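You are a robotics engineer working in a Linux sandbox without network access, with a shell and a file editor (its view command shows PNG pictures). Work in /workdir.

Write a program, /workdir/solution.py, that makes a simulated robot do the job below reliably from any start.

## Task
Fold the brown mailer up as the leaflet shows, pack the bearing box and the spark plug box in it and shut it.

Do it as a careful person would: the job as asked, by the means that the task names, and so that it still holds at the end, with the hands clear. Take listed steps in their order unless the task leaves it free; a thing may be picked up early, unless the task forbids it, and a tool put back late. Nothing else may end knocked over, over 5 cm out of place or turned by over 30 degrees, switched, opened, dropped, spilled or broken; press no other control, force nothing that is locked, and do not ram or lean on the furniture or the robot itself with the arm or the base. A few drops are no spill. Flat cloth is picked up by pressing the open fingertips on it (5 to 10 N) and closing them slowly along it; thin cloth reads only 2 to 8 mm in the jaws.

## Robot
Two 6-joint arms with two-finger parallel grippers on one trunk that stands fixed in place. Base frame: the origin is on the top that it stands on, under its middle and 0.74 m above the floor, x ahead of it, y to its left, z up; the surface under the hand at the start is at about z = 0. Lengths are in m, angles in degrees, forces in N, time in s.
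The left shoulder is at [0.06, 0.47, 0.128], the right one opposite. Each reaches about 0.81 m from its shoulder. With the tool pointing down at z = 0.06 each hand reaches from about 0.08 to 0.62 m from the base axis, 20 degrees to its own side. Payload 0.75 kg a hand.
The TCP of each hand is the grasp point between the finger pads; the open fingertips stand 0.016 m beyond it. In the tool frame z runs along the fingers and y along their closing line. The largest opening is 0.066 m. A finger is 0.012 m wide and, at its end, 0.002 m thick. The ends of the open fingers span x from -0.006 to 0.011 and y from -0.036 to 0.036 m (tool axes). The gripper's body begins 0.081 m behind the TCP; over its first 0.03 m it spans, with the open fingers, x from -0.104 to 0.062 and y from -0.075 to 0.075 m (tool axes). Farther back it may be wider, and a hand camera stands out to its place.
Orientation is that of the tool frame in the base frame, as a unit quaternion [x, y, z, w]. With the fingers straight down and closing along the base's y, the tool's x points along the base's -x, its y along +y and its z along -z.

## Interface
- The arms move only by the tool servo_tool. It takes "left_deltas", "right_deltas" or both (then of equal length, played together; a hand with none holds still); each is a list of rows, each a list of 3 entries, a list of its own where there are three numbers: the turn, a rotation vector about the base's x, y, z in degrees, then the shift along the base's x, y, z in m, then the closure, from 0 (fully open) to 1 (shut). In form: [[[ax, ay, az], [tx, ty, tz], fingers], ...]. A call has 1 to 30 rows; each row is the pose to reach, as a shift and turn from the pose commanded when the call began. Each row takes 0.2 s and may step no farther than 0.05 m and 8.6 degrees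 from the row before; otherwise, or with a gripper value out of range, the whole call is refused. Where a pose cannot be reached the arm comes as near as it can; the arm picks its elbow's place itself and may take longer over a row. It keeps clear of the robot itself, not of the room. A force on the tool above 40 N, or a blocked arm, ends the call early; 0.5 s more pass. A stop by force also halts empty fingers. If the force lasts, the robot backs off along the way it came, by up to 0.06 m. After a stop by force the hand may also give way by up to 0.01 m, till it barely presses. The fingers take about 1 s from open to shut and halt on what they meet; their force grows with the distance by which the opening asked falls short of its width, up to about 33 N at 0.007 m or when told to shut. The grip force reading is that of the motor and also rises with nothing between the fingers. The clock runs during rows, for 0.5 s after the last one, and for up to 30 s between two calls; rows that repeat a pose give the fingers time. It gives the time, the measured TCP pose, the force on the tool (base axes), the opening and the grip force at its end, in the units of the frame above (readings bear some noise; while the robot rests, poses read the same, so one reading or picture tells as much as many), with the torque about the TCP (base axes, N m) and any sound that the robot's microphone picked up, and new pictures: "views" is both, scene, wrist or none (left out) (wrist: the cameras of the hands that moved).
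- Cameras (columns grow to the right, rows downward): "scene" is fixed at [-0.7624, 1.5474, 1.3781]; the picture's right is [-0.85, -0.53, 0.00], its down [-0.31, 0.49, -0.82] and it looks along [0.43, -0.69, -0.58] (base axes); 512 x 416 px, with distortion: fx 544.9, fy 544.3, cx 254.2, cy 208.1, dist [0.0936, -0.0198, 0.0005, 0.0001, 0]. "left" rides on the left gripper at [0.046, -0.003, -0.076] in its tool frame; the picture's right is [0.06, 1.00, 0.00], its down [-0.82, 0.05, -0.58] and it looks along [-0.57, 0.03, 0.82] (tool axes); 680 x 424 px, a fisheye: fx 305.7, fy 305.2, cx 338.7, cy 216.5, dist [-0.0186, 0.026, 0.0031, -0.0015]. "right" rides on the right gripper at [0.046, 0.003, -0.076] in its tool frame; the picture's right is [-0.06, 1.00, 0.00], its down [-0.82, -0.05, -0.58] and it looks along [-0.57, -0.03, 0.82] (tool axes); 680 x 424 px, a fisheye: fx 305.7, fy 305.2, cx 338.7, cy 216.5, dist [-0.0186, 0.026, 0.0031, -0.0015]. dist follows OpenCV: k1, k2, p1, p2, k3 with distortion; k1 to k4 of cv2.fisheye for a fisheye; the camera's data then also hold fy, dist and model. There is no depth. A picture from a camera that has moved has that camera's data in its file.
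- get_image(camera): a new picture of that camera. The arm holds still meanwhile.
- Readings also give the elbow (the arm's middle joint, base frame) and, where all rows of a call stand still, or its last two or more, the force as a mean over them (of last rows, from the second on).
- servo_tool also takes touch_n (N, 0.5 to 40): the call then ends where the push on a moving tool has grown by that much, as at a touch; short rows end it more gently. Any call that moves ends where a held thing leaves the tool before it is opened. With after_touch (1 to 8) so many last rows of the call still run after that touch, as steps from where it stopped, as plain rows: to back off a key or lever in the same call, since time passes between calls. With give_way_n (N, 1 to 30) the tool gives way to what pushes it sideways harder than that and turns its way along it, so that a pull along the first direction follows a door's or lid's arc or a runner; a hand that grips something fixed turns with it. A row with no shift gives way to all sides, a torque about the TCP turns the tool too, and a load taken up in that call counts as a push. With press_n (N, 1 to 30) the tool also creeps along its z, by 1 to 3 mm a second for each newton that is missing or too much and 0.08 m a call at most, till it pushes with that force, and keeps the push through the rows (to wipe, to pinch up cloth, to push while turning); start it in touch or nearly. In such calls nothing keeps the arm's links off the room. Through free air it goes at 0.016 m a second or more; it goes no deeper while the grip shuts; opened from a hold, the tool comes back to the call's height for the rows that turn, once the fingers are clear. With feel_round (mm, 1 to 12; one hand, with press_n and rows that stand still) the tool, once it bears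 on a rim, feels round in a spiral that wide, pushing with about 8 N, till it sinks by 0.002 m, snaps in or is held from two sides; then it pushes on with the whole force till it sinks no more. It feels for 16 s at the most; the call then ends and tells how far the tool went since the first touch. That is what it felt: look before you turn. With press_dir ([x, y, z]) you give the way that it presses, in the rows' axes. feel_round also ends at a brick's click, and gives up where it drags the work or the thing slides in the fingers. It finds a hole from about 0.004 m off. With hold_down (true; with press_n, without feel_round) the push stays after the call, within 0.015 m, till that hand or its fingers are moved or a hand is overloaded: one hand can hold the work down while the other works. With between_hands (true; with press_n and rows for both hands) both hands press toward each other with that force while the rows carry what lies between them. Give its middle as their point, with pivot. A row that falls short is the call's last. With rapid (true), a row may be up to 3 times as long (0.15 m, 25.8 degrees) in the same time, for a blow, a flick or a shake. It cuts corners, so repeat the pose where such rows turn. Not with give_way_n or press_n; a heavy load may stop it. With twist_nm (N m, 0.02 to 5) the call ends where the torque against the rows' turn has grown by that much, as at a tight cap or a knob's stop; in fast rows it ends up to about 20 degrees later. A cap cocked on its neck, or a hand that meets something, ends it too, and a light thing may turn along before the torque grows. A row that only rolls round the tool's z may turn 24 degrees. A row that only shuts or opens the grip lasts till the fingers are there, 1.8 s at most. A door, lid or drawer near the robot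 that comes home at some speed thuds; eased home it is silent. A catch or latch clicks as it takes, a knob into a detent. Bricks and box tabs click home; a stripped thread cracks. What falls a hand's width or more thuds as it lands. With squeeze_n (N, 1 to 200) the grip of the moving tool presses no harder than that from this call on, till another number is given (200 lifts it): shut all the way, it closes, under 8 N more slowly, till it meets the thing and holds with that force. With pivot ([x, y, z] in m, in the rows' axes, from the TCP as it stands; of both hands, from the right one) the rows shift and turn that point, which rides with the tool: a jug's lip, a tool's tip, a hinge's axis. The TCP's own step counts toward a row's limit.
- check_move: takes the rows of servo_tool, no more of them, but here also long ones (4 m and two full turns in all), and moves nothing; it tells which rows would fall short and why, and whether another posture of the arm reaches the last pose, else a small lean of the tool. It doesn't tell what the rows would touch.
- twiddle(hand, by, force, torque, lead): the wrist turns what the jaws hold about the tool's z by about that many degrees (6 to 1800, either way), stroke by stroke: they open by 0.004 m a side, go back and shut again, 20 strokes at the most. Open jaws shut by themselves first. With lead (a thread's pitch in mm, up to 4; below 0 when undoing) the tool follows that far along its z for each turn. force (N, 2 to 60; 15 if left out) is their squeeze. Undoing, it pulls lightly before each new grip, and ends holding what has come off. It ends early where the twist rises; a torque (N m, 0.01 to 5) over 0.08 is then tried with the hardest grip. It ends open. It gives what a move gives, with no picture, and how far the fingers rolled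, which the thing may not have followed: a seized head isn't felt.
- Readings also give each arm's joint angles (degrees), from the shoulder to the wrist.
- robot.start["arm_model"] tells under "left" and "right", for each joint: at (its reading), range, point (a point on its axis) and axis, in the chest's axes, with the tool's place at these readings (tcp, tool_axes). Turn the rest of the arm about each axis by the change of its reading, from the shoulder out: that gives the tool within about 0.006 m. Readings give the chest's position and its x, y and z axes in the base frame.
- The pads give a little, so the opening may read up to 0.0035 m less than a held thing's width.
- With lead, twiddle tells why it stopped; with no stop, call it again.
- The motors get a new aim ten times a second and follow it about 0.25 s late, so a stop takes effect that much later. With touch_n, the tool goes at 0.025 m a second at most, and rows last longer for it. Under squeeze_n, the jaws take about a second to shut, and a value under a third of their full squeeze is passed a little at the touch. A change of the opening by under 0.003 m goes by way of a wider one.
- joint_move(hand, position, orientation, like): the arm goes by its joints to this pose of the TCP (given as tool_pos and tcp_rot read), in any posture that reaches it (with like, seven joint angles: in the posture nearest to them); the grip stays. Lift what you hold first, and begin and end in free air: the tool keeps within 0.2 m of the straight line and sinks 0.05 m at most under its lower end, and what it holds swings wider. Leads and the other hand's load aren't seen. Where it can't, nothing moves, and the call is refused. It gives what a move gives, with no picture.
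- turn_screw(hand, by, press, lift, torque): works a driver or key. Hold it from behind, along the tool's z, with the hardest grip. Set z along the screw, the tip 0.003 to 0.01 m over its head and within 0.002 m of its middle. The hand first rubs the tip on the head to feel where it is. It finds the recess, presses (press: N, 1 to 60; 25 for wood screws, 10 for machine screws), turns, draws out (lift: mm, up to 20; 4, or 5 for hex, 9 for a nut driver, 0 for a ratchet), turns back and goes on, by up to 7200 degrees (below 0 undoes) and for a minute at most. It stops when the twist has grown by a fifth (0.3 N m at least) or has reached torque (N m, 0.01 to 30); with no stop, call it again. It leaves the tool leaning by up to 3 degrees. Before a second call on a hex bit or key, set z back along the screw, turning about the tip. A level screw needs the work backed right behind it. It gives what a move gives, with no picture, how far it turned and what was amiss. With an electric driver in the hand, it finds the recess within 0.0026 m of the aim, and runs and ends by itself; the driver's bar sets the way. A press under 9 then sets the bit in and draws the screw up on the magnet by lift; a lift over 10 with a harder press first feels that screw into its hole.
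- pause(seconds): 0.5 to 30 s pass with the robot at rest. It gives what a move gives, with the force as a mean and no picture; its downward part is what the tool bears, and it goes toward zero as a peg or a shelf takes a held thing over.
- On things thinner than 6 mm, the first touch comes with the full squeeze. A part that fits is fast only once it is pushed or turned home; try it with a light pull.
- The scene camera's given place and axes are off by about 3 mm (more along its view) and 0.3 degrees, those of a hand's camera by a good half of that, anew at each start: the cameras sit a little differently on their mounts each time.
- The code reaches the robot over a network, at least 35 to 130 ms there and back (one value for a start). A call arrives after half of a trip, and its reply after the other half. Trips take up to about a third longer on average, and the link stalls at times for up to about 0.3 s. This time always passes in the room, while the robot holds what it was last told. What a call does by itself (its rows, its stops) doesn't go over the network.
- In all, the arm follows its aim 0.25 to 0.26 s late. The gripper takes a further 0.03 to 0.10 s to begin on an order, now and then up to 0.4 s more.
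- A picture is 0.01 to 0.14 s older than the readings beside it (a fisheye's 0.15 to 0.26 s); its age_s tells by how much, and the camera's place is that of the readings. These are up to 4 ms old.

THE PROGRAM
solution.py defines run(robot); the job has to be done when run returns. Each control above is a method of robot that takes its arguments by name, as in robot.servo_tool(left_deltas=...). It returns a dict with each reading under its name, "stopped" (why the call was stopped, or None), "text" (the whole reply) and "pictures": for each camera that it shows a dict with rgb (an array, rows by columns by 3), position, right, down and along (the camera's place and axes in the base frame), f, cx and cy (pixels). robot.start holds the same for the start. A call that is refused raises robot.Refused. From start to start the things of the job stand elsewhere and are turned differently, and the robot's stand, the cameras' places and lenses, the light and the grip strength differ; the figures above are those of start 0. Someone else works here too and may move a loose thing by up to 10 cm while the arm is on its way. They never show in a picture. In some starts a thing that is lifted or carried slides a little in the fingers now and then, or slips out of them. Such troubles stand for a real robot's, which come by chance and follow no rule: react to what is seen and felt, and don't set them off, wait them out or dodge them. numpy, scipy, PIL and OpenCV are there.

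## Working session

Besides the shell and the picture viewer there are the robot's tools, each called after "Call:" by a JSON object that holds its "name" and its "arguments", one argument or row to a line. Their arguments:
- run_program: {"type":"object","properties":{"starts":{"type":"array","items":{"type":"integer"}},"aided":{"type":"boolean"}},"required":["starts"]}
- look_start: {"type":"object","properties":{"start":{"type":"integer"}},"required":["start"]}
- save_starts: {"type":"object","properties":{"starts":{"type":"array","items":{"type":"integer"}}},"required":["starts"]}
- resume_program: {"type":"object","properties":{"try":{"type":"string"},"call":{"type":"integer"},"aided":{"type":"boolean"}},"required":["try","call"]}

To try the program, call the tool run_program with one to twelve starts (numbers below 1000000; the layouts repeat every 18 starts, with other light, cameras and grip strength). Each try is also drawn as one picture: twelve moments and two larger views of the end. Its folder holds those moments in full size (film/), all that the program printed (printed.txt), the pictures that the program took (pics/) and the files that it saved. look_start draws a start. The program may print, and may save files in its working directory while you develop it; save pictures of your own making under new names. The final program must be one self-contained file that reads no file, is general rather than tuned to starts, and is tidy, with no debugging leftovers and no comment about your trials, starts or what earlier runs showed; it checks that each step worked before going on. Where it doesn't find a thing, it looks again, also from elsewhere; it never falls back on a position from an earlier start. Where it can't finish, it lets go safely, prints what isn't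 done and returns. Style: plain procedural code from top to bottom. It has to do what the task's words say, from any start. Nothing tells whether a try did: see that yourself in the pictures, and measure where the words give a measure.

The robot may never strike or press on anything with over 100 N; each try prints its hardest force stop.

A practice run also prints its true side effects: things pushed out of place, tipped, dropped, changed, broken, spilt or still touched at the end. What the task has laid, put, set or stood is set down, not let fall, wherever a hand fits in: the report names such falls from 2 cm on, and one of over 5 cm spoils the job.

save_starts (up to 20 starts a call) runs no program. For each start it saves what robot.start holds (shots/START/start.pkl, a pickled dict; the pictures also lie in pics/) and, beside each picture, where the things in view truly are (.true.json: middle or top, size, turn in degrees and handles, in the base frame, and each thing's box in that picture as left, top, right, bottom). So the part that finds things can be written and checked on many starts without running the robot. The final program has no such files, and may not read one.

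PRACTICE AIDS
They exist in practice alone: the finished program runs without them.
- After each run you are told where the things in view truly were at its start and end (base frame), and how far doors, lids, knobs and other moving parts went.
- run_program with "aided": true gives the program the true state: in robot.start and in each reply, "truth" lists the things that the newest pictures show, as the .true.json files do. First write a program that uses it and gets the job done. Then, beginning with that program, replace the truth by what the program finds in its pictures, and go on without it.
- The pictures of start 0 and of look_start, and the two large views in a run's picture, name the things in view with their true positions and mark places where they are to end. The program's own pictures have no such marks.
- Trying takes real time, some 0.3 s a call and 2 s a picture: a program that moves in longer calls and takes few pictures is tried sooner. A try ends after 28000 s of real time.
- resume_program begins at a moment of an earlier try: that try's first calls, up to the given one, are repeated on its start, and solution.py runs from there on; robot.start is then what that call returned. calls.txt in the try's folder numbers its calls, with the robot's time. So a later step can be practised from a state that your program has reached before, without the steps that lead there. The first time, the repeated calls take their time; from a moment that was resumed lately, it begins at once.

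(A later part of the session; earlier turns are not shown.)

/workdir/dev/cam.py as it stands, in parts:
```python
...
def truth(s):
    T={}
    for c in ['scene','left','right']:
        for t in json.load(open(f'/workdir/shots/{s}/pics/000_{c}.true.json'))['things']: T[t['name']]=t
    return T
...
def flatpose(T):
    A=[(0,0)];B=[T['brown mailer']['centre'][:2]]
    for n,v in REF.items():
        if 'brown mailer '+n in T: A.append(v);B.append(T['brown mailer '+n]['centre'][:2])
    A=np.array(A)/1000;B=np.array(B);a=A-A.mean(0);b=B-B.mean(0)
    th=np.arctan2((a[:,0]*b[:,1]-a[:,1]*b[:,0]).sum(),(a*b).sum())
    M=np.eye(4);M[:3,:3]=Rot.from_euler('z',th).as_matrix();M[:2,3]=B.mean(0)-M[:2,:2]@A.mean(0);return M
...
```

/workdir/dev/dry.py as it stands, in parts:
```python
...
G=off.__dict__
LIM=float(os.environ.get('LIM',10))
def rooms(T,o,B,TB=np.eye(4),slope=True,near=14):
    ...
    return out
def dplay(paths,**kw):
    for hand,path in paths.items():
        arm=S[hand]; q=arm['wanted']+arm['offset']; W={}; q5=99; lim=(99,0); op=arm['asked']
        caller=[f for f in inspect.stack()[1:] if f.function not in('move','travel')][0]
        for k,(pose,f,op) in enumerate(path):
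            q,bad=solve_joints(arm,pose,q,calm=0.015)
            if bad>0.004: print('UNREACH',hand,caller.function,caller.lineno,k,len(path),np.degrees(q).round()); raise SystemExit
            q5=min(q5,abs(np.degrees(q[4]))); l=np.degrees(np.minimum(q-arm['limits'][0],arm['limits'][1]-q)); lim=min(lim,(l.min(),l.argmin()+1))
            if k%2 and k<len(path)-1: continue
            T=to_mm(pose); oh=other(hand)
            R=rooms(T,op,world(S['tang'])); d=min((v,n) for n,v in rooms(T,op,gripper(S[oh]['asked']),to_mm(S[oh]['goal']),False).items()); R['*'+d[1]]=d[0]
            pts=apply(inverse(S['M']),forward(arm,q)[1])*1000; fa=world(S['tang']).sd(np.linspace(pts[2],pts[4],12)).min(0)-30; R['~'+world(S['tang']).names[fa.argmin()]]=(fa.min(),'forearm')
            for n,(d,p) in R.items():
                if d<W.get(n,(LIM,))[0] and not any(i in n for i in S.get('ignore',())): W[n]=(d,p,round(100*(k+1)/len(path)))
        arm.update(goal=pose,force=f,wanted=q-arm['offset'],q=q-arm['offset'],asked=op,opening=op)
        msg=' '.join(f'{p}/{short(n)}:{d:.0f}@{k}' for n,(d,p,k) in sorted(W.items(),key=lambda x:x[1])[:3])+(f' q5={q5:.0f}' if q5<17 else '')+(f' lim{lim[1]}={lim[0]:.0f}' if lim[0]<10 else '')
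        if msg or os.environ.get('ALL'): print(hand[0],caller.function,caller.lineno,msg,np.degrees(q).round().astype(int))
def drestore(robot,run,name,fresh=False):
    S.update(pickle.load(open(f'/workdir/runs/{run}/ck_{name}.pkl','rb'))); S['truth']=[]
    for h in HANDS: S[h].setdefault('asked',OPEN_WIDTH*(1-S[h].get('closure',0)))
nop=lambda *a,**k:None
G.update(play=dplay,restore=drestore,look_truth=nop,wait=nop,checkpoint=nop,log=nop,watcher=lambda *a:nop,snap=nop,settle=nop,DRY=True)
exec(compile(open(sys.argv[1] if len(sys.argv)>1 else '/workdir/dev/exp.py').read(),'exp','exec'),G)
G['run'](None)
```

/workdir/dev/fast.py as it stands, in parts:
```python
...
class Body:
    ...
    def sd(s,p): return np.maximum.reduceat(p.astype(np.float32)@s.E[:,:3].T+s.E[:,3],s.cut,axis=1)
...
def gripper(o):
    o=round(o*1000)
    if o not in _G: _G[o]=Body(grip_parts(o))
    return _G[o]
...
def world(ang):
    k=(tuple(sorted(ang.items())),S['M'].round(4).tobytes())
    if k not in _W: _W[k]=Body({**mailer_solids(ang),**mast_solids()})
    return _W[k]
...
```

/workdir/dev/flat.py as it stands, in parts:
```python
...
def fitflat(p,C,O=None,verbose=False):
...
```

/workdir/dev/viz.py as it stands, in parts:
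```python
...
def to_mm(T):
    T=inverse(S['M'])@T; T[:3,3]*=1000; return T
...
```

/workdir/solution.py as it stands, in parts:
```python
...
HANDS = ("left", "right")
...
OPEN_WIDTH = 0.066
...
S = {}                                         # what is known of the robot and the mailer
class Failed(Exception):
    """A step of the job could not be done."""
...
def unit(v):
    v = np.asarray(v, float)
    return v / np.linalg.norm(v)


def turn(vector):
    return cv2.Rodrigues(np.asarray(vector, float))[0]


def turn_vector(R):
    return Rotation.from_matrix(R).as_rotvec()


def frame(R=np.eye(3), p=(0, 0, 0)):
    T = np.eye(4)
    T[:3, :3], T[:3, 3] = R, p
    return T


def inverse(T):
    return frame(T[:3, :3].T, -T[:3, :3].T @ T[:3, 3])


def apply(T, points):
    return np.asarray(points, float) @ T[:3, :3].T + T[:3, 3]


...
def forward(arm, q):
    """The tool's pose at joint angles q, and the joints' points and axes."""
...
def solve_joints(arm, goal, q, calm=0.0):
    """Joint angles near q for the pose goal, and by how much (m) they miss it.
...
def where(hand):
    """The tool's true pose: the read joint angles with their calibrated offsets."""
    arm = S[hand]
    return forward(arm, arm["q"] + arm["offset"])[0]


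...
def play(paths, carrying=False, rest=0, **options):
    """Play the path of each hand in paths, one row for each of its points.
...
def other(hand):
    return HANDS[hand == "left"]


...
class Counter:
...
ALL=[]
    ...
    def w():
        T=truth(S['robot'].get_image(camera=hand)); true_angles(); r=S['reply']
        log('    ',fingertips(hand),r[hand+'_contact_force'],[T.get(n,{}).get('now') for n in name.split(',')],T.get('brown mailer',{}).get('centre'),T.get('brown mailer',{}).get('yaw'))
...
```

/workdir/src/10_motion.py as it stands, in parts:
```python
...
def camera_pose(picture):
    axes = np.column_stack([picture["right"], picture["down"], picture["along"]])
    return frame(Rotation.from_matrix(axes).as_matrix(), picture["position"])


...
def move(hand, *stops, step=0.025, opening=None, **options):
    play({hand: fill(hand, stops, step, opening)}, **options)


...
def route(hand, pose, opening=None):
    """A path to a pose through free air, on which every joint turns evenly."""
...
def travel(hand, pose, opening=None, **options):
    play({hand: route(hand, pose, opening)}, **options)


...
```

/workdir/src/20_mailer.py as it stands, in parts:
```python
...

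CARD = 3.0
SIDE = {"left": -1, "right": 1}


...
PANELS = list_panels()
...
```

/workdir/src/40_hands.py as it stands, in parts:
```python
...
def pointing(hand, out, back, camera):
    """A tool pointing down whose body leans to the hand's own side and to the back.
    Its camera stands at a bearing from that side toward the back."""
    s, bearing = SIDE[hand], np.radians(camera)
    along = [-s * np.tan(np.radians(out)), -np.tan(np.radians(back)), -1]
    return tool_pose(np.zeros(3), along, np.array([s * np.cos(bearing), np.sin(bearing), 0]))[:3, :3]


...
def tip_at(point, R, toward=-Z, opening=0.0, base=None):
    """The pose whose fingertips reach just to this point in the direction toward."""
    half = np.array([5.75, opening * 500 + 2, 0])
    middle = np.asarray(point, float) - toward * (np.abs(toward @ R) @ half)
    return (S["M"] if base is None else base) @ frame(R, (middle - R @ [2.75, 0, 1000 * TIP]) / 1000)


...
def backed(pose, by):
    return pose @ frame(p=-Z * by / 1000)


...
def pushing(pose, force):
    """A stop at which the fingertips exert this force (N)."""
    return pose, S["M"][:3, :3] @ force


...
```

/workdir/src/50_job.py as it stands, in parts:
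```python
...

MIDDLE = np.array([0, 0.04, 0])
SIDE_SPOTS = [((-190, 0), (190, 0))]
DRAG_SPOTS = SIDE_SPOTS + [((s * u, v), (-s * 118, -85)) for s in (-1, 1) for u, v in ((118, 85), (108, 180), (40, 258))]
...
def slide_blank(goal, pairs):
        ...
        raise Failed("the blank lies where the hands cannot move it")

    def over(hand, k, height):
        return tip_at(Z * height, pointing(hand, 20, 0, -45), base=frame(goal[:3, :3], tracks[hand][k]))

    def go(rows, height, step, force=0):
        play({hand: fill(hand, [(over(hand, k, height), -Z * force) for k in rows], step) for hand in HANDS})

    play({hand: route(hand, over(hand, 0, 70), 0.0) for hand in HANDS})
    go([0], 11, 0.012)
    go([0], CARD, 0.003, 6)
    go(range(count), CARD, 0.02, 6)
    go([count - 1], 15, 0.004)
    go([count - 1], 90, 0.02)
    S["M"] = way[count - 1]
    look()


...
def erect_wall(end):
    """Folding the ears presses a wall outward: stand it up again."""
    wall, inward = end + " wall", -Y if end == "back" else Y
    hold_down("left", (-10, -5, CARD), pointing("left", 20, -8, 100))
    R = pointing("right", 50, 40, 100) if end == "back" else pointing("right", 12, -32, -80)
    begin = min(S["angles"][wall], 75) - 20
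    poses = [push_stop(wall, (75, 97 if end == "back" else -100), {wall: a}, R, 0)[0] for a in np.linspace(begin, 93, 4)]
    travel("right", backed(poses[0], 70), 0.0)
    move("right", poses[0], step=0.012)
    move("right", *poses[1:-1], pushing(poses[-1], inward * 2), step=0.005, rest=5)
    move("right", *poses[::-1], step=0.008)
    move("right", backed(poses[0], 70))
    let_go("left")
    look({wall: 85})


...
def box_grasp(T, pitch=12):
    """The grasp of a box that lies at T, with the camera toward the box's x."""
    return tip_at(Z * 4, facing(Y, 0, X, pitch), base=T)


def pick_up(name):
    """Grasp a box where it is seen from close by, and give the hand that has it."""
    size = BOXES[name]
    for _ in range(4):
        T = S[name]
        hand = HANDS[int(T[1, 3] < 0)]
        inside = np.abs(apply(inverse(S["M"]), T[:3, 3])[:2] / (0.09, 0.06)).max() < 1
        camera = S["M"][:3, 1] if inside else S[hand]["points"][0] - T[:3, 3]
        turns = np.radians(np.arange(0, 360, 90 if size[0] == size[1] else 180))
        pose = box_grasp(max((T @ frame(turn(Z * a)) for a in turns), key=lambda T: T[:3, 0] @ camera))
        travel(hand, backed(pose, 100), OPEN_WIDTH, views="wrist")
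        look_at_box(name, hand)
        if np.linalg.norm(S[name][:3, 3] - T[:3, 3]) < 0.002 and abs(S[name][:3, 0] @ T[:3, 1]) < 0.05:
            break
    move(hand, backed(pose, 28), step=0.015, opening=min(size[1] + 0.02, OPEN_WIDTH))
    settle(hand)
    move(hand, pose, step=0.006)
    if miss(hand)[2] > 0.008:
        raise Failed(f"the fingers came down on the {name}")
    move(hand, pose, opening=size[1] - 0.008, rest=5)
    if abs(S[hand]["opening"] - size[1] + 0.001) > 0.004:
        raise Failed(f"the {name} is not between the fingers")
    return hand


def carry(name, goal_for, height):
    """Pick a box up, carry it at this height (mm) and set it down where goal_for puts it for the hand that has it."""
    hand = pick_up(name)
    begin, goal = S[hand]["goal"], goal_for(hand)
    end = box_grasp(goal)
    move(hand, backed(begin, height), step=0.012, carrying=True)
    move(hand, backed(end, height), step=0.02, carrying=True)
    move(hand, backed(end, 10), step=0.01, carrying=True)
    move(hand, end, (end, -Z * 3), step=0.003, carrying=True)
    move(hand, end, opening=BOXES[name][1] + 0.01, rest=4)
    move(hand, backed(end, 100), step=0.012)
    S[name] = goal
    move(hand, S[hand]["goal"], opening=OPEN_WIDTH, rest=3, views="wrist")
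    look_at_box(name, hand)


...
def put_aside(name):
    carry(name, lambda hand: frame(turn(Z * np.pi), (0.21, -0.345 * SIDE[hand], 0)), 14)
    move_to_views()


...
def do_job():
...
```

```bash
cd /workdir; cat > src/35_look.py <<'EOF'


# ---------------------------------------------------------------- looking

BOXES = {"bearing box": np.array([0.052, 0.052, 0.018]), "spark plug box": np.array([0.088, 0.024, 0.021])}
EYE = (0.15, 0.23, 0.27)                       # for the left hand; the right one mirrors it
CALIBRATION_EYES = [(EYE, 0), ((0.29, 0.21, 0.22), 25), ((0.2, 0.22, 0.17), -35), ((0.12, 0.2, 0.21), 40)]
BOX_VIEWS = [((0.13, 0.28, 0.3), (0.25, 0.3, 0)), ((0.22, 0.26, 0.3), (0.05, 0.28, 0)), (EYE, (0.25, 0.02, 0)),
             ((0.2, 0.38, 0.28), (0.3, 0.42, 0)), ((0.16, 0.2, 0.3), (0.02, 0.14, 0))]


def own_side(hand, point):
    return np.multiply(point, (1, -SIDE[hand], 1))


def viewing(hand, eye, target, roll=0):
    """The tool's pose when its camera looks from eye at target."""
    along = unit(target - eye)
    down = unit(Z - along * along[2])
    R = np.column_stack([np.cross(down, along), down, along]) @ turn(Z * np.radians(roll) * SIDE[hand])
    return frame(R, eye) @ inverse(S[hand]["mount"])


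def take_pictures(poses):
    play({hand: route(hand, pose, OPEN_WIDTH) for hand, pose in poses.items()}, rest=1)
    return [photograph(hand) for hand in poses]


def photograph(camera):
    picture = dict(S["robot"].get_image(camera=camera)["pictures"][camera], camera=camera)
    if camera in HANDS:
        return dict(picture, q=S[camera]["q"], pose=where(camera) @ S[camera]["mount"])
    return dict(picture, pose=camera_pose(picture))


def look(expected=(), hands=HANDS, spot=(0, 10, 30)):
    """Measure where the mailer lies and how its flaps stand. Those in expected have just been moved."""
    S["angles"].update(expected)
    target = apply(S["M"], np.divide(spot, 1000))
    follow_mailer(take_pictures({hand: viewing(hand, own_side(hand, EYE), target) for hand in hands}), list(expected))


def look_at_all():
    look(dict(S["angles"]))


def calibrate():
    pictures = []
    for eye, roll in CALIBRATION_EYES:
        target = apply(S["M"], MIDDLE) if pictures else np.array([0.16, 0, 0])
        pictures += take_pictures({hand: viewing(hand, own_side(hand, eye), target, roll) for hand in HANDS})
        if len(pictures) == 2:
            pictures.append(photograph("scene"))
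            find_blank(pictures)
    fit_offsets(pictures)
    for hand in HANDS:
        S[hand]["goal"] = forward(S[hand], S[hand]["wanted"] + S[hand]["offset"])[0]


def find_boxes(names=BOXES):
    missing = list(names)
    for eye, target in BOX_VIEWS:
        pictures = take_pictures({hand: viewing(hand, own_side(hand, eye), own_side(hand, target)) for hand in HANDS})
        missing = [name for name in missing if not any(find_box(name, picture) for picture in pictures)]
        if not missing:
            return
    raise Failed("find the " + " and the ".join(missing))


def look_at_box(name, hand):
    if not find_box(name, photograph(hand)):
        find_boxes([name])
EOF
python3 - <<'EOF'
s=open('/workdir/src/50_job.py').read()
s=s.replace(', OPEN_WIDTH, views="wrist")',', OPEN_WIDTH, rest=1)').replace('rest=3, views="wrist")','rest=3)').replace("    move_to_views()\n","")
s=s.replace("MIDDLE = np.array([0, 0.04, 0])\n","")
open('/workdir/src/50_job.py','w').write(s)
s=open('/workdir/src/20_mailer.py').read()
s=s.replace('CARD = 3.0\n','CARD = 3.0\nMIDDLE = np.array([0, 0.04, 0])                # of the flat blank, in m\n')
open('/workdir/src/20_mailer.py','w').write(s)
EOF
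cat > dev/devlib.py <<'EOF'

# ---------------------------------------------------------------- DEV
import pickle, os, sys, time, builtins
np.set_printoptions(suppress=True, linewidth=200, precision=3)
T0=time.time(); RECORD=[]; ALL=[]; TRUTH={}; DRY=False; STAGE=[0]
def log(*a):
    with open('log.txt','a') as f: builtins.print(*a,file=f)
def print(*a,**k):
    if not DRY: log('!!',*a)
    builtins.print(*a,**k)
def short(n): return ''.join(w[0] for w in n.split()) if ' ' in n else n
def true_frame(t): return frame(turn(Z*np.radians(t['yaw'])),np.array(t['centre'])-[0,0,t['size'][2]/2 if 'box' in t['name'] else t['centre'][2]])
def true_angles(): return {n:t['now'] for n,t in TRUTH.items() if 'now' in t}
class Counter:
    def __init__(s,r,n): s._r=r; s._calls=n; s.start=r.start; s.Refused=r.Refused; s.take(r.start)
    def take(s,out):
        for t in out.get('truth',[]): TRUTH[t['name'].replace('brown mailer ','')]=dict(t,call=s._calls)
    def __getattr__(s,k):
        f=getattr(s._r,k)
        def g(**kw):
            out=f(**kw); s._calls+=1; s.take(out)
            fr=sys._getframe(1); names=[]
            while fr and len(names)<7: names.append(f'{fr.f_code.co_name}:{fr.f_lineno}'); fr=fr.f_back
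            ALL.append((s._calls,k,names,{h:S[h]['goal'] for h in HANDS},S.get('M'),{a:b for a,b in out.items() if a not in('pictures','truth','text')}))
            if out.get('heard') or out.get('stopped'): log('   ',s._calls,out.get('heard') or '',(out.get('stopped') or '')[:110])
            return out
        return g
def checkpoint(name):
    d={k:v for k,v in S.items() if k not in('robot','reply')}; d['calls']=S['robot']._calls; d['TRUTH']=dict(TRUTH)
    pickle.dump(d,open(f'ck_{name}.pkl','wb'))
def restore(robot,run,name):
    d=pickle.load(open(f'/workdir/runs/{run}/ck_{name}.pkl','rb')); TRUTH.update(d.pop('TRUTH')); S.update(d); S['robot']=Counter(robot,d['calls']); S['reply']=robot.start
def state_line(tag,A,M):
    return f"{tag} n={S['robot']._calls} t={S['reply']['time']:.0f} r={time.time()-T0:.0f} ({M[0,3]*1000:.0f},{M[1,3]*1000:.0f},{np.degrees(np.arctan2(M[1,0],M[0,0])):.0f}) "+' '.join(f'{short(n)}={a:.0f}' for n,a in A.items() if abs(a-SHOWN.get(n,0))>2.5 and not SHOWN.update({n:a}))
SHOWN={}
def caller():
    fr=sys._getframe(2)
    while fr.f_code.co_name in('look','look_at_all','record'): fr=fr.f_back
    return fr.f_code.co_name
def record(kind,pictures,*args):
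    slim=[{k:(cv2.imencode('.png',v)[1] if k=='rgb' else v) for k,v in p.items()} for p in pictures]
    st={k:(dict(v) if isinstance(v,dict) else v) for k,v in S.items() if k not in('robot','reply')}
    pickle.dump(dict(kind=kind,tag=caller(),pictures=slim,args=args,S=st,truth=dict(TRUTH),call=S['robot']._calls),open(f"rec_{S['robot']._calls:04d}_{len(RECORD):03d}.pkl",'wb')); RECORD.append(1)
EOF
cat > dev/aided.py <<'EOF'
# truth in place of sight
sys.path.insert(0,'/workdir/dev'); import flat
from scipy.optimize import least_squares
def true_mailer():
    T={('brown mailer '+n if n!='brown mailer' else n):t for n,t in TRUTH.items() if t['call']>=TRUTH['brown mailer']['call']-1}
    if max(map(abs,true_angles().values()))<1 and len(T)>6: return flat.flatpose(T)
    return true_frame(TRUTH['brown mailer'])
def find_blank(pictures):
    record('blank',pictures); S['M']=true_mailer()
def fit_offsets(pictures):
    record('offsets',pictures); M=S['M']=true_mailer()
    for hand in HANDS:
        arm=S[hand]; data=[]
        for pic in pictures:
            if pic['camera']==hand:
                C,n,e=flat.fitflat(pic,inverse(M)@pic['pose']); data.append((pic['q'],M@C@inverse(arm['mount']),n,e))
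        def res(x):
            o=[]
            for q,T,n,e in data:
                F=forward(arm,q+x)[0]; o+=list((F[:3,3]-T[:3,3])*1000)+list(turn_vector(F[:3,:3]@T[:3,:3].T)*200)
            return np.r_[o,x*10]
        so=least_squares(res,np.zeros(6),loss='cauchy',f_scale=3); arm['offset']=so.x; log(hand,np.degrees(so.x).round(1),np.abs(so.fun[:-6]).reshape(-1,6).max(1).round(1),[(int(d[2]),round(float(d[3]),2)) for d in data])
def follow_mailer(pictures,moved):
    if S['robot']._calls-TRUTH['brown mailer']['call']>2 or any(S['robot']._calls-TRUTH.get(n,{'call':0})['call']>2 for n in moved if abs(S['angles'][n]-90)>0.1): pictures=pictures+[photograph('scene')]
    record('follow',pictures,moved); S['M']=true_mailer(); S['angles'].update(true_angles()); log(state_line(caller(),S['angles'],S['M']))
def find_box(name,picture):
    record('box',[picture],name); t=TRUTH.get(name)
    if t is None or S['robot']._calls-t['call']>1: return False
    S[name]=true_frame(t); log('   ',caller(),name,t['centre'],t['yaw'],t['tilt']); return True
EOF
cat > dev/main.py <<'EOF'

_carry_out=carry_out
def carry_out(what,done,step,*a):
    def logged(*a):
        n=S['robot']._calls; checkpoint(str(n)); log('>',what,step.__name__,'ck',n); step(*a)
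    _carry_out(what,done,logged,*a)
_set_up=set_up_arms
def set_up_arms(robot): _set_up(Counter(robot,0))
_run=run
def run(robot):
    import traceback
    try: globals().get('experiment',_run)(robot)
    except Exception:
        log(''.join(l for l in traceback.format_exc().splitlines(True) if not l.strip().startswith(('~','^')))[-1200:])
    log('END',S['robot']._calls,'real',round(time.time()-T0),'cpu',round(time.process_time()))
    pickle.dump((ALL,{h:S[h] for h in HANDS}),open('all.pkl','wb'))
EOF
cat > dev/b.sh <<'EOF'
#!/bin/bash
# b.sh extra files...
cd /workdir; cat src/*.py dev/devlib.py "$@" dev/main.py > solution.py; python3 -m py_compile solution.py
EOF
cat > dev/off.py <<'EOF'
# offline environment: from off import *
import glob
for f in sorted(glob.glob('/workdir/src/*.py'))+['/workdir/dev/devlib.py','/workdir/dev/viz.py','/workdir/dev/fast.py']: exec(compile(open(f).read(),f,'exec'))
DRY=True
class R0: start=pickle.load(open('/workdir/shots/3/start.pkl','rb'))
set_up_arms(R0); S['M']=frame(turn(-Z*np.pi/2),[0.17,0,0]); S.update(angles=dict.fromkeys(list(PANELS)[1:], 0.0), locked=dict.fromkeys(HANDS, False))
def lastrun(): return sorted(glob.glob('/workdir/runs/*'))[-1]
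EOF
python3 - <<'EOF'
s=open('/workdir/dev/dry.py').read()
i=s.index('def dplay'); s=s[:i]+'''def dplay(paths,**kw):
    st=[f for f in inspect.stack()[1:] if f.function not in('move','travel','take_pictures','look','go','hold_down','let_go','reach_under','step_away','hold_wall','release_wall')]; caller=st[0]
    free=any(f.function in('travel','take_pictures','slide_blank','carry') for f in inspect.stack()[1:3]) or os.environ.get('EVERY')
    for hand,path in paths.items():
        arm=S[hand]; q=arm['wanted']+arm['offset']; W={}; q5=99; lim=(99,0); op=arm['asked']; oh=other(hand)
        for k,(pose,f,op) in enumerate(path):
            q,bad=solve_joints(arm,pose,q,calm=0.015)
            if bad>0.004: print('UNREACH',hand,caller.function,caller.lineno,k,len(path),np.degrees(q).round()); raise SystemExit
            q5=min(q5,abs(np.degrees(q[4]))); l=np.degrees(np.minimum(q-arm['limits'][0],arm['limits'][1]-q)); lim=min(lim,(l.min(),l.argmin()+1))
            if k%3 and k<len(path)-1: continue
            T=to_mm(pose); og=paths[oh][min(k,len(paths[oh])-1)][0] if oh in paths else S[oh]['goal']
            R=rooms(T,op,world(S['angles']),slope=not free) if free else {}
            d=min((v,n) for n,v in rooms(T,op,gripper(S[oh]['asked']),to_mm(og),False).items()); R['*'+d[1]]=d[0]
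            pts=apply(inverse(S['M']),forward(arm,q)[1])*1000; fa=world(S['angles']).sd(np.linspace(pts[2],pts[4],12)).min(0)-30; R['~'+world(S['angles']).names[fa.argmin()]]=(fa.min(),'forearm')
            for n,(d,p) in R.items():
                if d<W.get(n,(LIM,))[0]: W[n]=(d,p,round(100*(k+1)/len(path)))
        arm.update(goal=pose,force=f,wanted=q-arm['offset'],q=q-arm['offset'],asked=op,opening=op+0.007*(caller.function=='pick_up'))
        msg=' '.join(f'{p}/{short(n)}:{d:.0f}@{k}' for n,(d,p,k) in sorted(W.items(),key=lambda x:x[1])[:3])+(f' q5={q5:.0f}' if q5<15 else '')+(f' lim{lim[1]}={lim[0]:.0f}' if lim[0]<8 else '')
        if msg or os.environ.get('ALL'): print(hand[0],caller.function,caller.lineno,inspect.stack()[2].function,msg,np.degrees(q).round().astype(int))
    if caller.function=='press_tabs_home': S['clicks']=2
nop=lambda *a,**k:None
import cam
TR=cam.truth(int(sys.argv[1]) if len(sys.argv)>1 else 7)
def find_blank(p): S['M']=true_frame(TR['brown mailer'])
def find_box(n,p):
    if n not in S: S[n]=true_frame(TR[n])
    return True
def follow(p,m):
    if 'left lid wing' in m or 'lid' in m: pass
G.update(play=dplay,wait=nop,settle=nop,photograph=nop,fit_offsets=nop,find_blank=find_blank,find_box=find_box,follow_mailer=follow)
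do_job()
'''
open('/workdir/dev/dry.py','w').write(s)
EOF
cd dev; time python3 dry.py 7
```

```text
l find_boxes 63 find_boxes  lim2=4 [ 51 -25 118  11  93  57]
r find_boxes 63 find_boxes  lim2=4 [ 51 -25 118  11  93  57]
l slide_blank 50 place  lim2=5 [ 51 -10 132  18  44  -3]
r slide_blank 50 place  lim2=6 [ 77   1 119   7  40  30]
l slide_blank 51 slide_blank finger+1/rfe:8@100 [ 51  -1 137  24  31 -11]
r slide_blank 51 slide_blank finger-1/lbe:8@100 [ 77   8 124   9  29  27]
l slide_blank 52 slide_blank finger+1/rfe:0@100 [ 51   0 137  26  29 -13]
r slide_blank 52 slide_blank finger-1/lbe:0@100 [ 77   9 125   9  27  27]
l slide_blank 53 slide_blank finger+1/rfe:0@3 finger+1/fw:0@22 finger+1/row:0@59 [ 80  -3 140   9  23  30]
r slide_blank 53 slide_blank finger-1/lbe:0@3 finger-1/liw:0@41 finger-1/lwt:0@100 [ 56  17 111  19  36  -1]
l slide_blank 54 slide_blank finger+1/row:4@33 finger+1/rbe:9@33 [ 80  -5 139   8  26  31]
r slide_blank 54 slide_blank finger+1/lwt:4@33 finger+1/liw:4@33 finger+1/low:5@33 [ 56  16 111  18  38   0]
r slide_blank 50 place  lim2=6 [ 65 -23 144  12  42  14]
l slide_blank 51 slide_blank finger+1/fw:8@100 [ 56  12 118  20  35  -2]
r slide_blank 51 slide_blank finger-1/tf:8@100 lim2=7 [ 65 -13 150  19  27   6]
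l slide_blank 52 slide_blank finger+1/fw:0@100 [ 56  13 118  20  34  -3]
r slide_blank 52 slide_blank finger-1/tf:0@100 [ 65 -12 150  21  24   4]
l slide_blank 53 slide_blank finger+1/fw:0@4 finger-1/rfe:5@100 [ 74   2 135  13  25  19]
r slide_blank 53 slide_blank finger-1/tf:0@4 finger+1/llw:4@64 [ 42  14 117  24  38 -19]
l slide_blank 54 slide_blank finger+1/fw:4@33 finger-1/rfe:5@33 [ 74   0 134  12  27  21]
l slide_blank 51 slide_blank finger+1/lfe:8@100 [ 58  -1 136  21  29  -2]
r slide_blank 51 slide_blank finger-1/rbe:8@100 [ 83   4 130   6  27  35]
l slide_blank 52 slide_blank finger+1/lfe:0@100 [ 58   1 136  23  28  -4]
r slide_blank 52 slide_blank finger-1/rbe:0@100 [ 83   5 130   6  25  34]
l slide_blank 53 slide_blank finger+1/lfe:0@4 finger+1/fw:0@42 [ 90   0 137   1  23  46]
r slide_blank 53 slide_blank finger-1/rbe:0@4 finger-1/rlw:0@54 finger-1/lid:0@79 [ 63   7 127  19  29   4]
l slide_blank 54 slide_blank finger+1/fw:7@33 [ 90  -2 136   0  26  46]
r slide_blank 54 slide_blank finger-1/lid:4@33 [ 63   5 127  18  31   5]
l slide_blank 51 slide_blank finger+1/liw:8@100 [ 65  -8 144  18  27   7]
r slide_blank 51 slide_blank finger-1/riw:8@100 [ 77  -9 145  11  24  25]
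l slide_blank 52 slide_blank finger+1/liw:0@100 [ 65  -6 145  20  25   5]
r slide_blank 52 slide_blank finger-1/riw:0@100 [ 77  -7 146  12  22  23]
l slide_blank 53 slide_blank finger+1/liw:0@17 [ 71  -7 146  17  23  14]
r slide_blank 53 slide_blank finger-1/riw:0@17 [ 71  -7 146  16  23  14]
l slide_blank 54 slide_blank finger+1/liw:4@33 [ 71  -9 145  15  26  16]
r slide_blank 54 slide_blank finger-1/riw:4@33 [ 71  -9 145  15  26  15]
l slide_blank 51 slide_blank finger+1/liw:8@100 [ 71  -9 145  15  25  16]
r slide_blank 51 slide_blank finger-1/riw:8@100 [ 71  -9 145  15  25  15]
l slide_blank 52 slide_blank finger+1/liw:0@100 [ 71  -7 146  16  23  14]
r slide_blank 52 slide_blank finger-1/riw:0@100 [ 71  -7 146  17  23  13]
l slide_blank 53 slide_blank finger+1/liw:0@10 [ 72 -18 156  16  24  15]
r slide_blank 53 slide_blank finger-1/riw:0@10 finger-1/row:0@70 finger-1/rwt:3@40 [ 79   0 137  10  24  28]
r slide_blank 54 slide_blank finger-1/row:4@33 finger-1/rwt:9@33 [ 79  -2 136   9  26  29]
UNREACH left slide_blank 55 2 4 [ 72. -29. 148.   9.  43.  23.]
real	0m2.140s
user	0m3.856s
sys	0m0.124s
```

```bash
cd /workdir; sed -i 's/SIDE_SPOTS = \[((-190, 0), (190, 0))\]/SIDE_SPOTS = [((-175, 0), (175, 0))]/; s/go(\[count - 1\], 90, 0.02)/go([count - 1], 60, 0.02)/; s/over(hand, 0, 70), 0.0/over(hand, 0, 60), 0.0/' src/50_job.py; sed -i "s/slope=not free)/slope=caller.function in('slide_blank','carry') or bool(os.environ.get('EVERY')))/; s/LIM',10/LIM',8/; s/lim\[0\]<8/lim[0]<4/" dev/dry.py; cd dev; time python3 dry.py 7
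```

```text
l slide_blank 55 slide_blank  lim2=3 [ 73 -26 148   9  39  24]
l slide_blank 50 place  lim2=3 [ 73 -26 148   9  39  24]
l slide_blank 51 slide_blank bracket/llw:4@100 [ 48  -6 143  26  31 -16]
r slide_blank 51 slide_blank bracket/rlw:4@100 [ 60   7 126  19  31   2]
l slide_blank 52 slide_blank bracket/llw:3@100 [ 48  -5 143  28  30 -18]
r slide_blank 52 slide_blank bracket/rlw:3@33 [ 60   8 126  20  30   1]
l slide_blank 53 slide_blank motor/llw:-12@100 finger+1/lbe:-7@100 [ 49   5 130  25  32 -14]
r slide_blank 53 slide_blank bracket/rlw:4@9 [ 49   5 131  25  32 -15]
l slide_blank 54 slide_blank motor/llw:-14@100 finger+1/lbe:-7@33 [ 49   3 129  24  34 -12]
l slide_blank 55 slide_blank rail/llw:-7@33 finger+1/lbe:5@33 [ 49  -2 126  19  43  -7]
r erect_wall 211 erect_wall finger-1/rlw:-7@85 [ 26  31  92  56  79 162]
r erect_wall 217 look finger+1/rlw:-8@48 root+1/lid:4@48 root+1/tf:7@48 [ 69 -15 111  -1  72   2]
l fold_side 293 fold_side rail/*rail:8@88 [  68   23  101    0   34 -120]
l carry 341 carry finger+1/llw:-6@57 rail/tf:-3@70 root+1/lid:5@70 [  74   24   80  -12   73 -103]
l carry 344 carry finger-1/liw:6@100 finger-1/lwt:7@100 [  72   31   86  -13   60 -102]
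l carry 345 carry root-1/liw:7@11 [  74   24   78  -12   75 -103]
pack the spark plug box: the right hand cannot reach [ 0.153 -0.344  0.119]
pack the spark plug box: the right hand cannot reach [ 0.153 -0.344  0.119]
pack the spark plug box: the right hand cannot reach [ 0.153 -0.344  0.119]
pack the spark plug box: the right hand cannot reach [ 0.153 -0.344  0.119]Traceback (most recent call last):
  File "/workdir/dev/dry.py", line 48, in <module>
    do_job()
    ~~~~~~^^
  File "/workdir/src/50_job.py", line 522, in do_job
    carry_out(f"pack the {name}", lambda: packed(name), pack, name)
    ~~~~~~~~~^^^^^^^^^^^^^^^^^^^^^^^^^^^^^^^^^^^^^^^^^^^^^^^^^^^^^^
  File "/workdir/src/50_job.py", line 497, in carry_out
    raise Failed(what)
off.Failed: pack the spark plug box

real	0m8.183s
user	0m15.691s
sys	0m0.298s
```

```bash
cd /workdir; python3 - <<'EOF'
s=open('/workdir/src/50_job.py').read()
s=s.replace("pointing(hand, 20, 0, -45), base","pointing(hand, 20, 0, 100), base")
s=s.replace('''    travel("right", backed(poses[0], 70), 0.0)
    move("right", poses[0], step=0.012)
    move("right", *poses[1:-1], pushing(poses[-1], inward * 2), step=0.005, rest=5)
    move("right", *poses[::-1], step=0.008)
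    move("right", backed(poses[0], 70))
''','''    beside = tip_at((190, 20, 110), pointing("right", 30, 0, 100))
    approach = [beside, backed(poses[0], 70)] if end == "back" else [backed(poses[0], 70)]
    for pose in approach:
        travel("right", pose, 0.0)
    move("right", poses[0], step=0.012)
    move("right", *poses[1:-1], pushing(poses[-1], inward * 2), step=0.005, rest=5)
    move("right", *poses[::-1], step=0.008)
    move("right", *approach[::-1])
''')
s=s.replace('''def pick_up(name):''','''def above(hand, pose, height):
    """This far (mm) back from a pose, and not so near the arm's own foot that the elbow must lean back."""
    pose = backed(pose, height)
    away = (pose[:3, 3] - S[hand]["points"][0]) * (1, 1, 0)
    return frame(p=unit(away) * max(0, 0.19 - np.linalg.norm(away)) * height / 100) @ pose


def in_mailer(T):
    return np.abs(apply(inverse(S["M"]), T[:3, 3])[:2] / (0.09, 0.06)).max() < 1


def pick_up(name):''')
s=s.replace('''        inside = np.abs(apply(inverse(S["M"]), T[:3, 3])[:2] / (0.09, 0.06)).max() < 1
        camera = S["M"][:3, 1] if inside else''','''        camera = S["M"][:3, 1] if in_mailer(T) else''')
s=s.replace("travel(hand, backed(pose, 100), OPEN_WIDTH, rest=1)","travel(hand, above(hand, pose, 100), OPEN_WIDTH, rest=1)")
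s=s.replace('''    move(hand, backed(begin, height), step=0.012, carrying=True)
    move(hand, backed(end, height), step=0.02, carrying=True)
''','''    move(hand, backed(begin, 16), above(hand, begin, height), step=0.012, carrying=True)
    if in_mailer(goal) and not in_mailer(begin):
        travel(hand, box_grasp(S["M"] @ frame(turn(Z * np.pi / 2), (0.19 * SIDE[hand], -0.03, height / 1000))), carrying=True)
    travel(hand, backed(end, height), carrying=True)
''')
s=s.replace("0)), 14)","0)), 16)")
open('/workdir/src/50_job.py','w').write(s)
EOF
sed -i "s/if k%3 and k<len(path)-1: continue/if (k%3 and k<len(path)-1) or (caller.function=='slide_blank' and (np.any(f) or np.any(arm['force']) or caller.lineno>53)): continue/" dev/dry.py; cd dev; time python3 dry.py 7
```

```text
l slide_blank 55 slide_blank  lim2=3 [  75  -26  148    8   39 -120]
l slide_blank 57 look  lim2=3 [ 74 -12 109   1  81 -30]
l slide_blank 50 place  lim2=3 [  75  -26  148    8   39 -120]
r erect_wall 214 erect_wall finger+1/rlw:3@63 [ 26  31  92  56  79 162]
UNREACH right erect_wall 218 8 9 [ 39. -11. 128.  32.  48. 174.]
real	0m6.229s
user	0m11.810s
sys	0m0.239s
```

```bash
cd /workdir; python3 - <<'EOF'
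s=open('/workdir/src/50_job.py').read()
s=s.replace('''    move("right", *approach[::-1])
''','''    for pose in approach[::-1]:
        travel("right", pose)
''')
s=s.replace("tip_at((190, 20, 110), pointing(\"right\", 30, 0, 100))","tip_at((200, 50, 100), pointing(\"right\", 30, 10, 80))")
open('/workdir/src/50_job.py','w').write(s)
EOF
cd dev; time python3 dry.py 7
```

```text
l slide_blank 55 slide_blank  lim2=3 [  75  -26  148    8   39 -120]
l slide_blank 57 look  lim2=3 [ 74 -12 109   1  81 -30]
l slide_blank 50 place  lim2=3 [  75  -26  148    8   39 -120]
l fold_side 297 fold_side rail/*rail:8@88 [  68   23  101    0   34 -120]
l carry 360 carry finger-1/liw:6@100 finger-1/lwt:7@100 [  72   31   86  -13   60 -102]
l carry 361 carry root-1/liw:7@11 [  74   24   78  -12   75 -103]
r pick_up 338 pick_up  lim2=4 [ 62 -24 152 -12  59 -52]
r carry 360 carry finger+1/riw:6@100 finger+1/rwt:7@100 [  71   28   91  -14   58 -102]
r carry 361 carry root+1/riw:7@11 [  74   20   84  -12   73 -103]
real	0m10.023s
user	0m19.026s
sys	0m0.342s
```

```bash
cd /workdir; sed -i 's/pointing(hand, 20, 0, 100), base/pointing(hand, 12, 0, 100), base/' src/50_job.py; cd dev; python3 dry.py 3 | head -20; cd ..; dev/b.sh dev/aided.py; cat > dev/l.sh <<'EOF'
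#!/bin/bash
# logs of the last N runs
cd /workdir; for d in $(ls runs | tail -${1:-1}); do echo "## $d"; tail -${2:-90} runs/$d/log.txt | cut -c1-200; done; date
EOF
```

```text
fold the back wall: the blank lies where the hands cannot move it
fold the back wall: the blank lies where the hands cannot move it
fold the back wall: the blank lies where the hands cannot move it
fold the back wall: the blank lies where the hands cannot move it
Traceback (most recent call last):
  File "/workdir/dev/dry.py", line 48, in <module>
    do_job()
    ~~~~~~^^
  File "/workdir/src/50_job.py", line 527, in do_job
    bend("back wall", 20, start_back_wall)
    ~~~~^^^^^^^^^^^^^^^^^^^^^^^^^^^^^^^^^^
  File "/workdir/src/50_job.py", line 517, in bend
    carry_out(f"fold the {flap}", lambda: S["angles"][flap] >= least, step, *arguments)
    ~~~~~~~~~^^^^^^^^^^^^^^^^^^^^^^^^^^^^^^^^^^^^^^^^^^^^^^^^^^^^^^^^^^^^^^^^^^^^^^^^^^
  File "/workdir/src/50_job.py", line 513, in carry_out
    raise Failed(what)
off.Failed: fold the back wall
```

Call:
{"name": "run_program", "arguments": {
  "starts": [3,8],
  "aided": true
}}

```text
start 3: the program ran to its end; ended at 170 s after 100 calls; force stops 0; side effects: none; picture: runs/065_start3/film.png
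truly, at the start (base frame, m): brown mailer middle [0.171, 0.003, 0.002], turned -102.0 degrees; bearing box middle [0.237, -0.275, 0.009], turned -1.0 degrees; brown mailer inside top [0.175, 0.003, 0.003], turned -102.0 degrees; spark plug box middle [0.206, 0.303, 0.011], turned 139.0 degrees; brown mailer right lid wing middle [0.32, -0.136, 0.002], turned to 0.0 degrees (shut 90.0, open 0.0); brown mailer lid middle [0.342, -0.033, 0.002], turned to -0.0 degrees (shut 90.0, open 0.0); brown mailer right back ear middle [0.232, -0.127, 0.002], turned to 0.0 degrees (shut 90.0, open 0.0); brown mailer left lid wing middle [0.364, 0.069, 0.002], turned to 0.0 degrees (shut 90.0, open 0.0); brown mailer left back ear middle [0.28, 0.098, 0.002], turned to 0.0 degrees (shut 90.0, open 0.0); brown mailer tuck flap middle [0.423, -0.051, 0.002], turned to -0.0 degrees (shut 90.0, open 0.0); brown mailer back wall middle [0.257, -0.015, 0.002], turned to -0.0 degrees (shut 90.0, open 0.0); mailer leaflet middle [0.55, -0.058, 0.133], turned -97.0 degrees; brown mailer left inner wall middle [0.212, 0.193, 0.002], turned to 0.0 degrees (shut 90.0, open 0.0); brown mailer left wall top middle [0.205, 0.16, 0.002], turned to 0.0 degrees (shut 90.0, open 0.0); brown mailer right outer wall middle [0.145, -0.119, 0.002], turned to -0.0 degrees (shut 90.0, open 0.0); brown mailer left outer wall middle [0.197, 0.126, 0.002], turned to -0.0 degrees (shut 90.0, open 0.0)
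truly, at the end (base frame, m): brown mailer middle [0.124, 0.053, 0.002], turned -103.0 degrees; bearing box middle [0.211, -0.348, 0.009], turned -89.0 degrees; brown mailer inside top [0.128, 0.052, 0.003], turned -103.0 degrees; spark plug box middle [0.212, 0.347, 0.011], turned 179.0 degrees; brown mailer left outer wall middle [0.153, 0.175, 0.002], turned to 0.0 degrees (shut 90.0, open 0.0); brown mailer left wall top middle [0.161, 0.209, 0.002], turned to -0.1 degrees (shut 90.0, open 0.0); brown mailer left inner wall middle [0.168, 0.242, 0.002], turned to 0.1 degrees (shut 90.0, open 0.0); brown mailer left front ear middle [0.066, 0.185, 0.002], turned to 0.1 degrees (shut 90.0, open 0.0); brown mailer left back ear middle [0.235, 0.145, 0.002], turned to 0.0 degrees (shut 90.0, open 0.0); brown mailer right inner wall middle [0.079, -0.136, 0.002], turned to 0.2 degrees (shut 90.0, open 0.0); brown mailer right wall top middle [0.087, -0.103, 0.002], turned to -0.2 degrees (shut 90.0, open 0.0); brown mailer right back ear middle [0.182, -0.079, 0.002], turned to 0.0 degrees (shut 90.0, open 0.0); brown mailer right outer wall middle [0.095, -0.069, 0.002], turned to 0.0 degrees (shut 90.0, open 0.0); brown mailer front wall middle [0.039, 0.073, 0.002], turned to 0.0 degrees (shut 90.0, open 0.0); brown mailer right lid wing middle [0.27, -0.089, 0.002], turned to 0.0 degrees (shut 90.0, open 0.0); brown mailer back wall middle [0.21, 0.033, 0.002], turned to -0.0 degrees (shut 90.0, open 0.0)
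truly, parts that move: brown mailer right lid wing turns from 90 (shut) to 0 (open) degrees: 0 at the start, 0 to 0 on the way, 0 at the end; brown mailer lid turns from 90 (shut) to 0 (open) degrees: -0 at the start, -0 to -0 on the way, -0 at the end; brown mailer right back ear turns from 90 (shut) to 0 (open) degrees: 0 at the start, 0 to 0 on the way, 0 at the end; brown mailer left lid wing turns from 90 (shut) to 0 (open) degrees: 0 at the start, 0 to 0 on the way, 0 at the end; brown mailer left back ear turns from 90 (shut) to 0 (open) degrees: 0 at the start, 0 to 0 on the way, 0 at the end; brown mailer tuck flap turns from 90 (shut) to 0 (open) degrees: -0 at the start, -0 to -0 on the way, -0 at the end; brown mailer back wall turns from 90 (shut) to 0 (open) degrees: -0 at the start, -0 to -0 on the way, -0 at the end; brown mailer left inner wall turns from 90 (shut) to 0 (open) degrees: 0 at the start, 0 to 0.3 on the way, 0.1 at the end
fold the back wall: the blank lies where the hands cannot move it
fold the back wall: the blank lies where the hands cannot move it
fold the back wall: the blank lies where the hands cannot move it
fold the back wall: the blank lies where the hands cannot move it
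Not done, with all that follows it: fold the back wall

start 8: the program ran to its end; ended at 1341 s after 486 calls; force stops 4, the hardest at 52 N; side effects: none; picture: runs/065_start8/film.png
truly, at the start (base frame, m): brown mailer middle [0.155, -0.017, 0.002], turned 119.0 degrees; bearing box middle [0.186, 0.308, 0.009], turned 11.0 degrees; brown mailer inside top [0.151, -0.019, 0.003], turned 119.0 degrees; spark plug box middle [0.136, -0.276, 0.011], turned 136.0 degrees; brown mailer left front ear middle [0.287, -0.075, 0.002], turned to -0.0 degrees (shut 90.0, open 0.0); brown mailer front wall middle [0.231, 0.026, 0.002], turned to 0.0 degrees (shut 90.0, open 0.0); brown mailer left inner wall middle [0.25, -0.186, 0.002], turned to 0.0 degrees (shut 90.0, open 0.0); brown mailer left wall top middle [0.233, -0.156, 0.002], turned to 0.0 degrees (shut 90.0, open 0.0); brown mailer left outer wall middle [0.216, -0.126, 0.002], turned to -0.0 degrees (shut 90.0, open 0.0); brown mailer right front ear middle [0.173, 0.126, 0.002], turned to -0.0 degrees (shut 90.0, open 0.0); brown mailer left back ear middle [0.136, -0.16, 0.002], turned to 0.0 degrees (shut 90.0, open 0.0); brown mailer right outer wall middle [0.093, 0.092, 0.002], turned to -0.0 degrees (shut 90.0, open 0.0); brown mailer right wall top middle [0.076, 0.122, 0.002], turned to 0.0 degrees (shut 90.0, open 0.0); brown mailer back wall middle [0.078, -0.06, 0.002], turned to -0.0 degrees (shut 90.0, open 0.0); brown mailer right inner wall middle [0.059, 0.152, 0.002], turned to 0.0 degrees (shut 90.0, open 0.0); brown mailer left lid wing middle [0.054, -0.195, 0.002], turned to 0.0 degrees (shut 90.0, open 0.0)
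truly, at the end (base frame, m): brown mailer middle [0.204, 0.002, 0.058], turned -87.0 degrees; bearing box middle [0.208, 0.349, 0.009], turned 90.0 degrees; brown mailer inside top [0.206, 0.002, 0.054], turned -87.0 degrees; spark plug box middle [0.206, -0.349, 0.011], turned 0.0 degrees; brown mailer left front ear middle [0.229, 0.094, 0.097], turned to 87.6 degrees (shut 90.0, open 0.0); brown mailer left inner wall middle [0.194, 0.196, 0.058], turned to 0.4 degrees (shut 90.0, open 0.0); brown mailer left wall top middle [0.196, 0.161, 0.058], turned to -0.6 degrees (shut 90.0, open 0.0); brown mailer left outer wall middle [0.197, 0.126, 0.058], turned to 1.2 degrees (shut 90.0, open 0.0); brown mailer right front ear middle [0.239, -0.087, 0.097], turned to 88.1 degrees (shut 90.0, open 0.0); brown mailer right outer wall middle [0.233, -0.112, 0.06], turned to 45.6 degrees (shut 90.0, open 0.0); brown mailer right wall top middle [0.26, -0.133, 0.062], turned to 32.8 degrees (shut 90.0, open 0.0); brown mailer front wall middle [0.229, 0.003, 0.122], turned to 81.4 degrees (shut 90.0, open 0.0); brown mailer right inner wall middle [0.278, -0.106, 0.064], turned to 70.4 degrees (shut 90.0, open 0.0); brown mailer left back ear middle [0.234, 0.096, 0.026], turned to 83.8 degrees (shut 90.0, open 0.0); brown mailer right back ear middle [0.245, -0.087, 0.027], turned to 86.6 degrees (shut 90.0, open 0.0); brown mailer left lid wing middle [0.32, 0.114, 0.011], turned to 0.7 degrees (shut 90.0, open 0.0)
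truly, parts that move: brown mailer left front ear turns from 90 (shut) to 0 (open) degrees: -0 at the start, -29.6 to 151.1 on the way, 87.6 at the end; brown mailer front wall turns from 90 (shut) to 0 (open) degrees: 0 at the start, 0 to 147.5 on the way, 81.4 at the end; brown mailer left inner wall turns from 90 (shut) to 0 (open) degrees: 0 at the start, -2.2 to 2 on the way, 0.4 at the end; brown mailer left wall top turns from 90 (shut) to 0 (open) degrees: 0 at the start, -3.7 to 1.9 on the way, -0.6 at the end; brown mailer left outer wall turns from 90 (shut) to 0 (open) degrees: -0 at the start, -2.4 to 1.5 on the way, 1.2 at the end; brown mailer right front ear turns from 90 (shut) to 0 (open) degrees: -0 at the start, -29.6 to 152.1 on the way, 88.1 at the end; brown mailer left back ear turns from 90 (shut) to 0 (open) degrees: 0 at the start, -24.7 to 144.7 on the way, 83.8 at the end; brown mailer right outer wall turns from 90 (shut) to 0 (open) degrees: -0 at the start, -0.1 to 90.5 on the way, 45.6 at the end
fold the front wall: stopped in row 5 (left hand): the force on the tool passed its limit at 52 N (the readings are from after the stop); the commanded pose is now the measured one
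drawing back: the left hand cannot reach [0.11  0.248 0.129]
lock the right side: stopped in row 19 (left hand): the force on the tool passed its limit at 40 N (the readings are from after the stop); the commanded pose is now the measured one
lock the right side: stopped in row 5 (left hand): the force on the tool passed its limit at 52 N (the readings are from after the stop); the commanded pose is now the measured one
lock the right side: stopped in row 7 (left hand): the force on the tool passed its limit at 44 N (the readings are from after the stop); the commanded pose is now the measured one
Not done, with all that follows it: lock the right side
```

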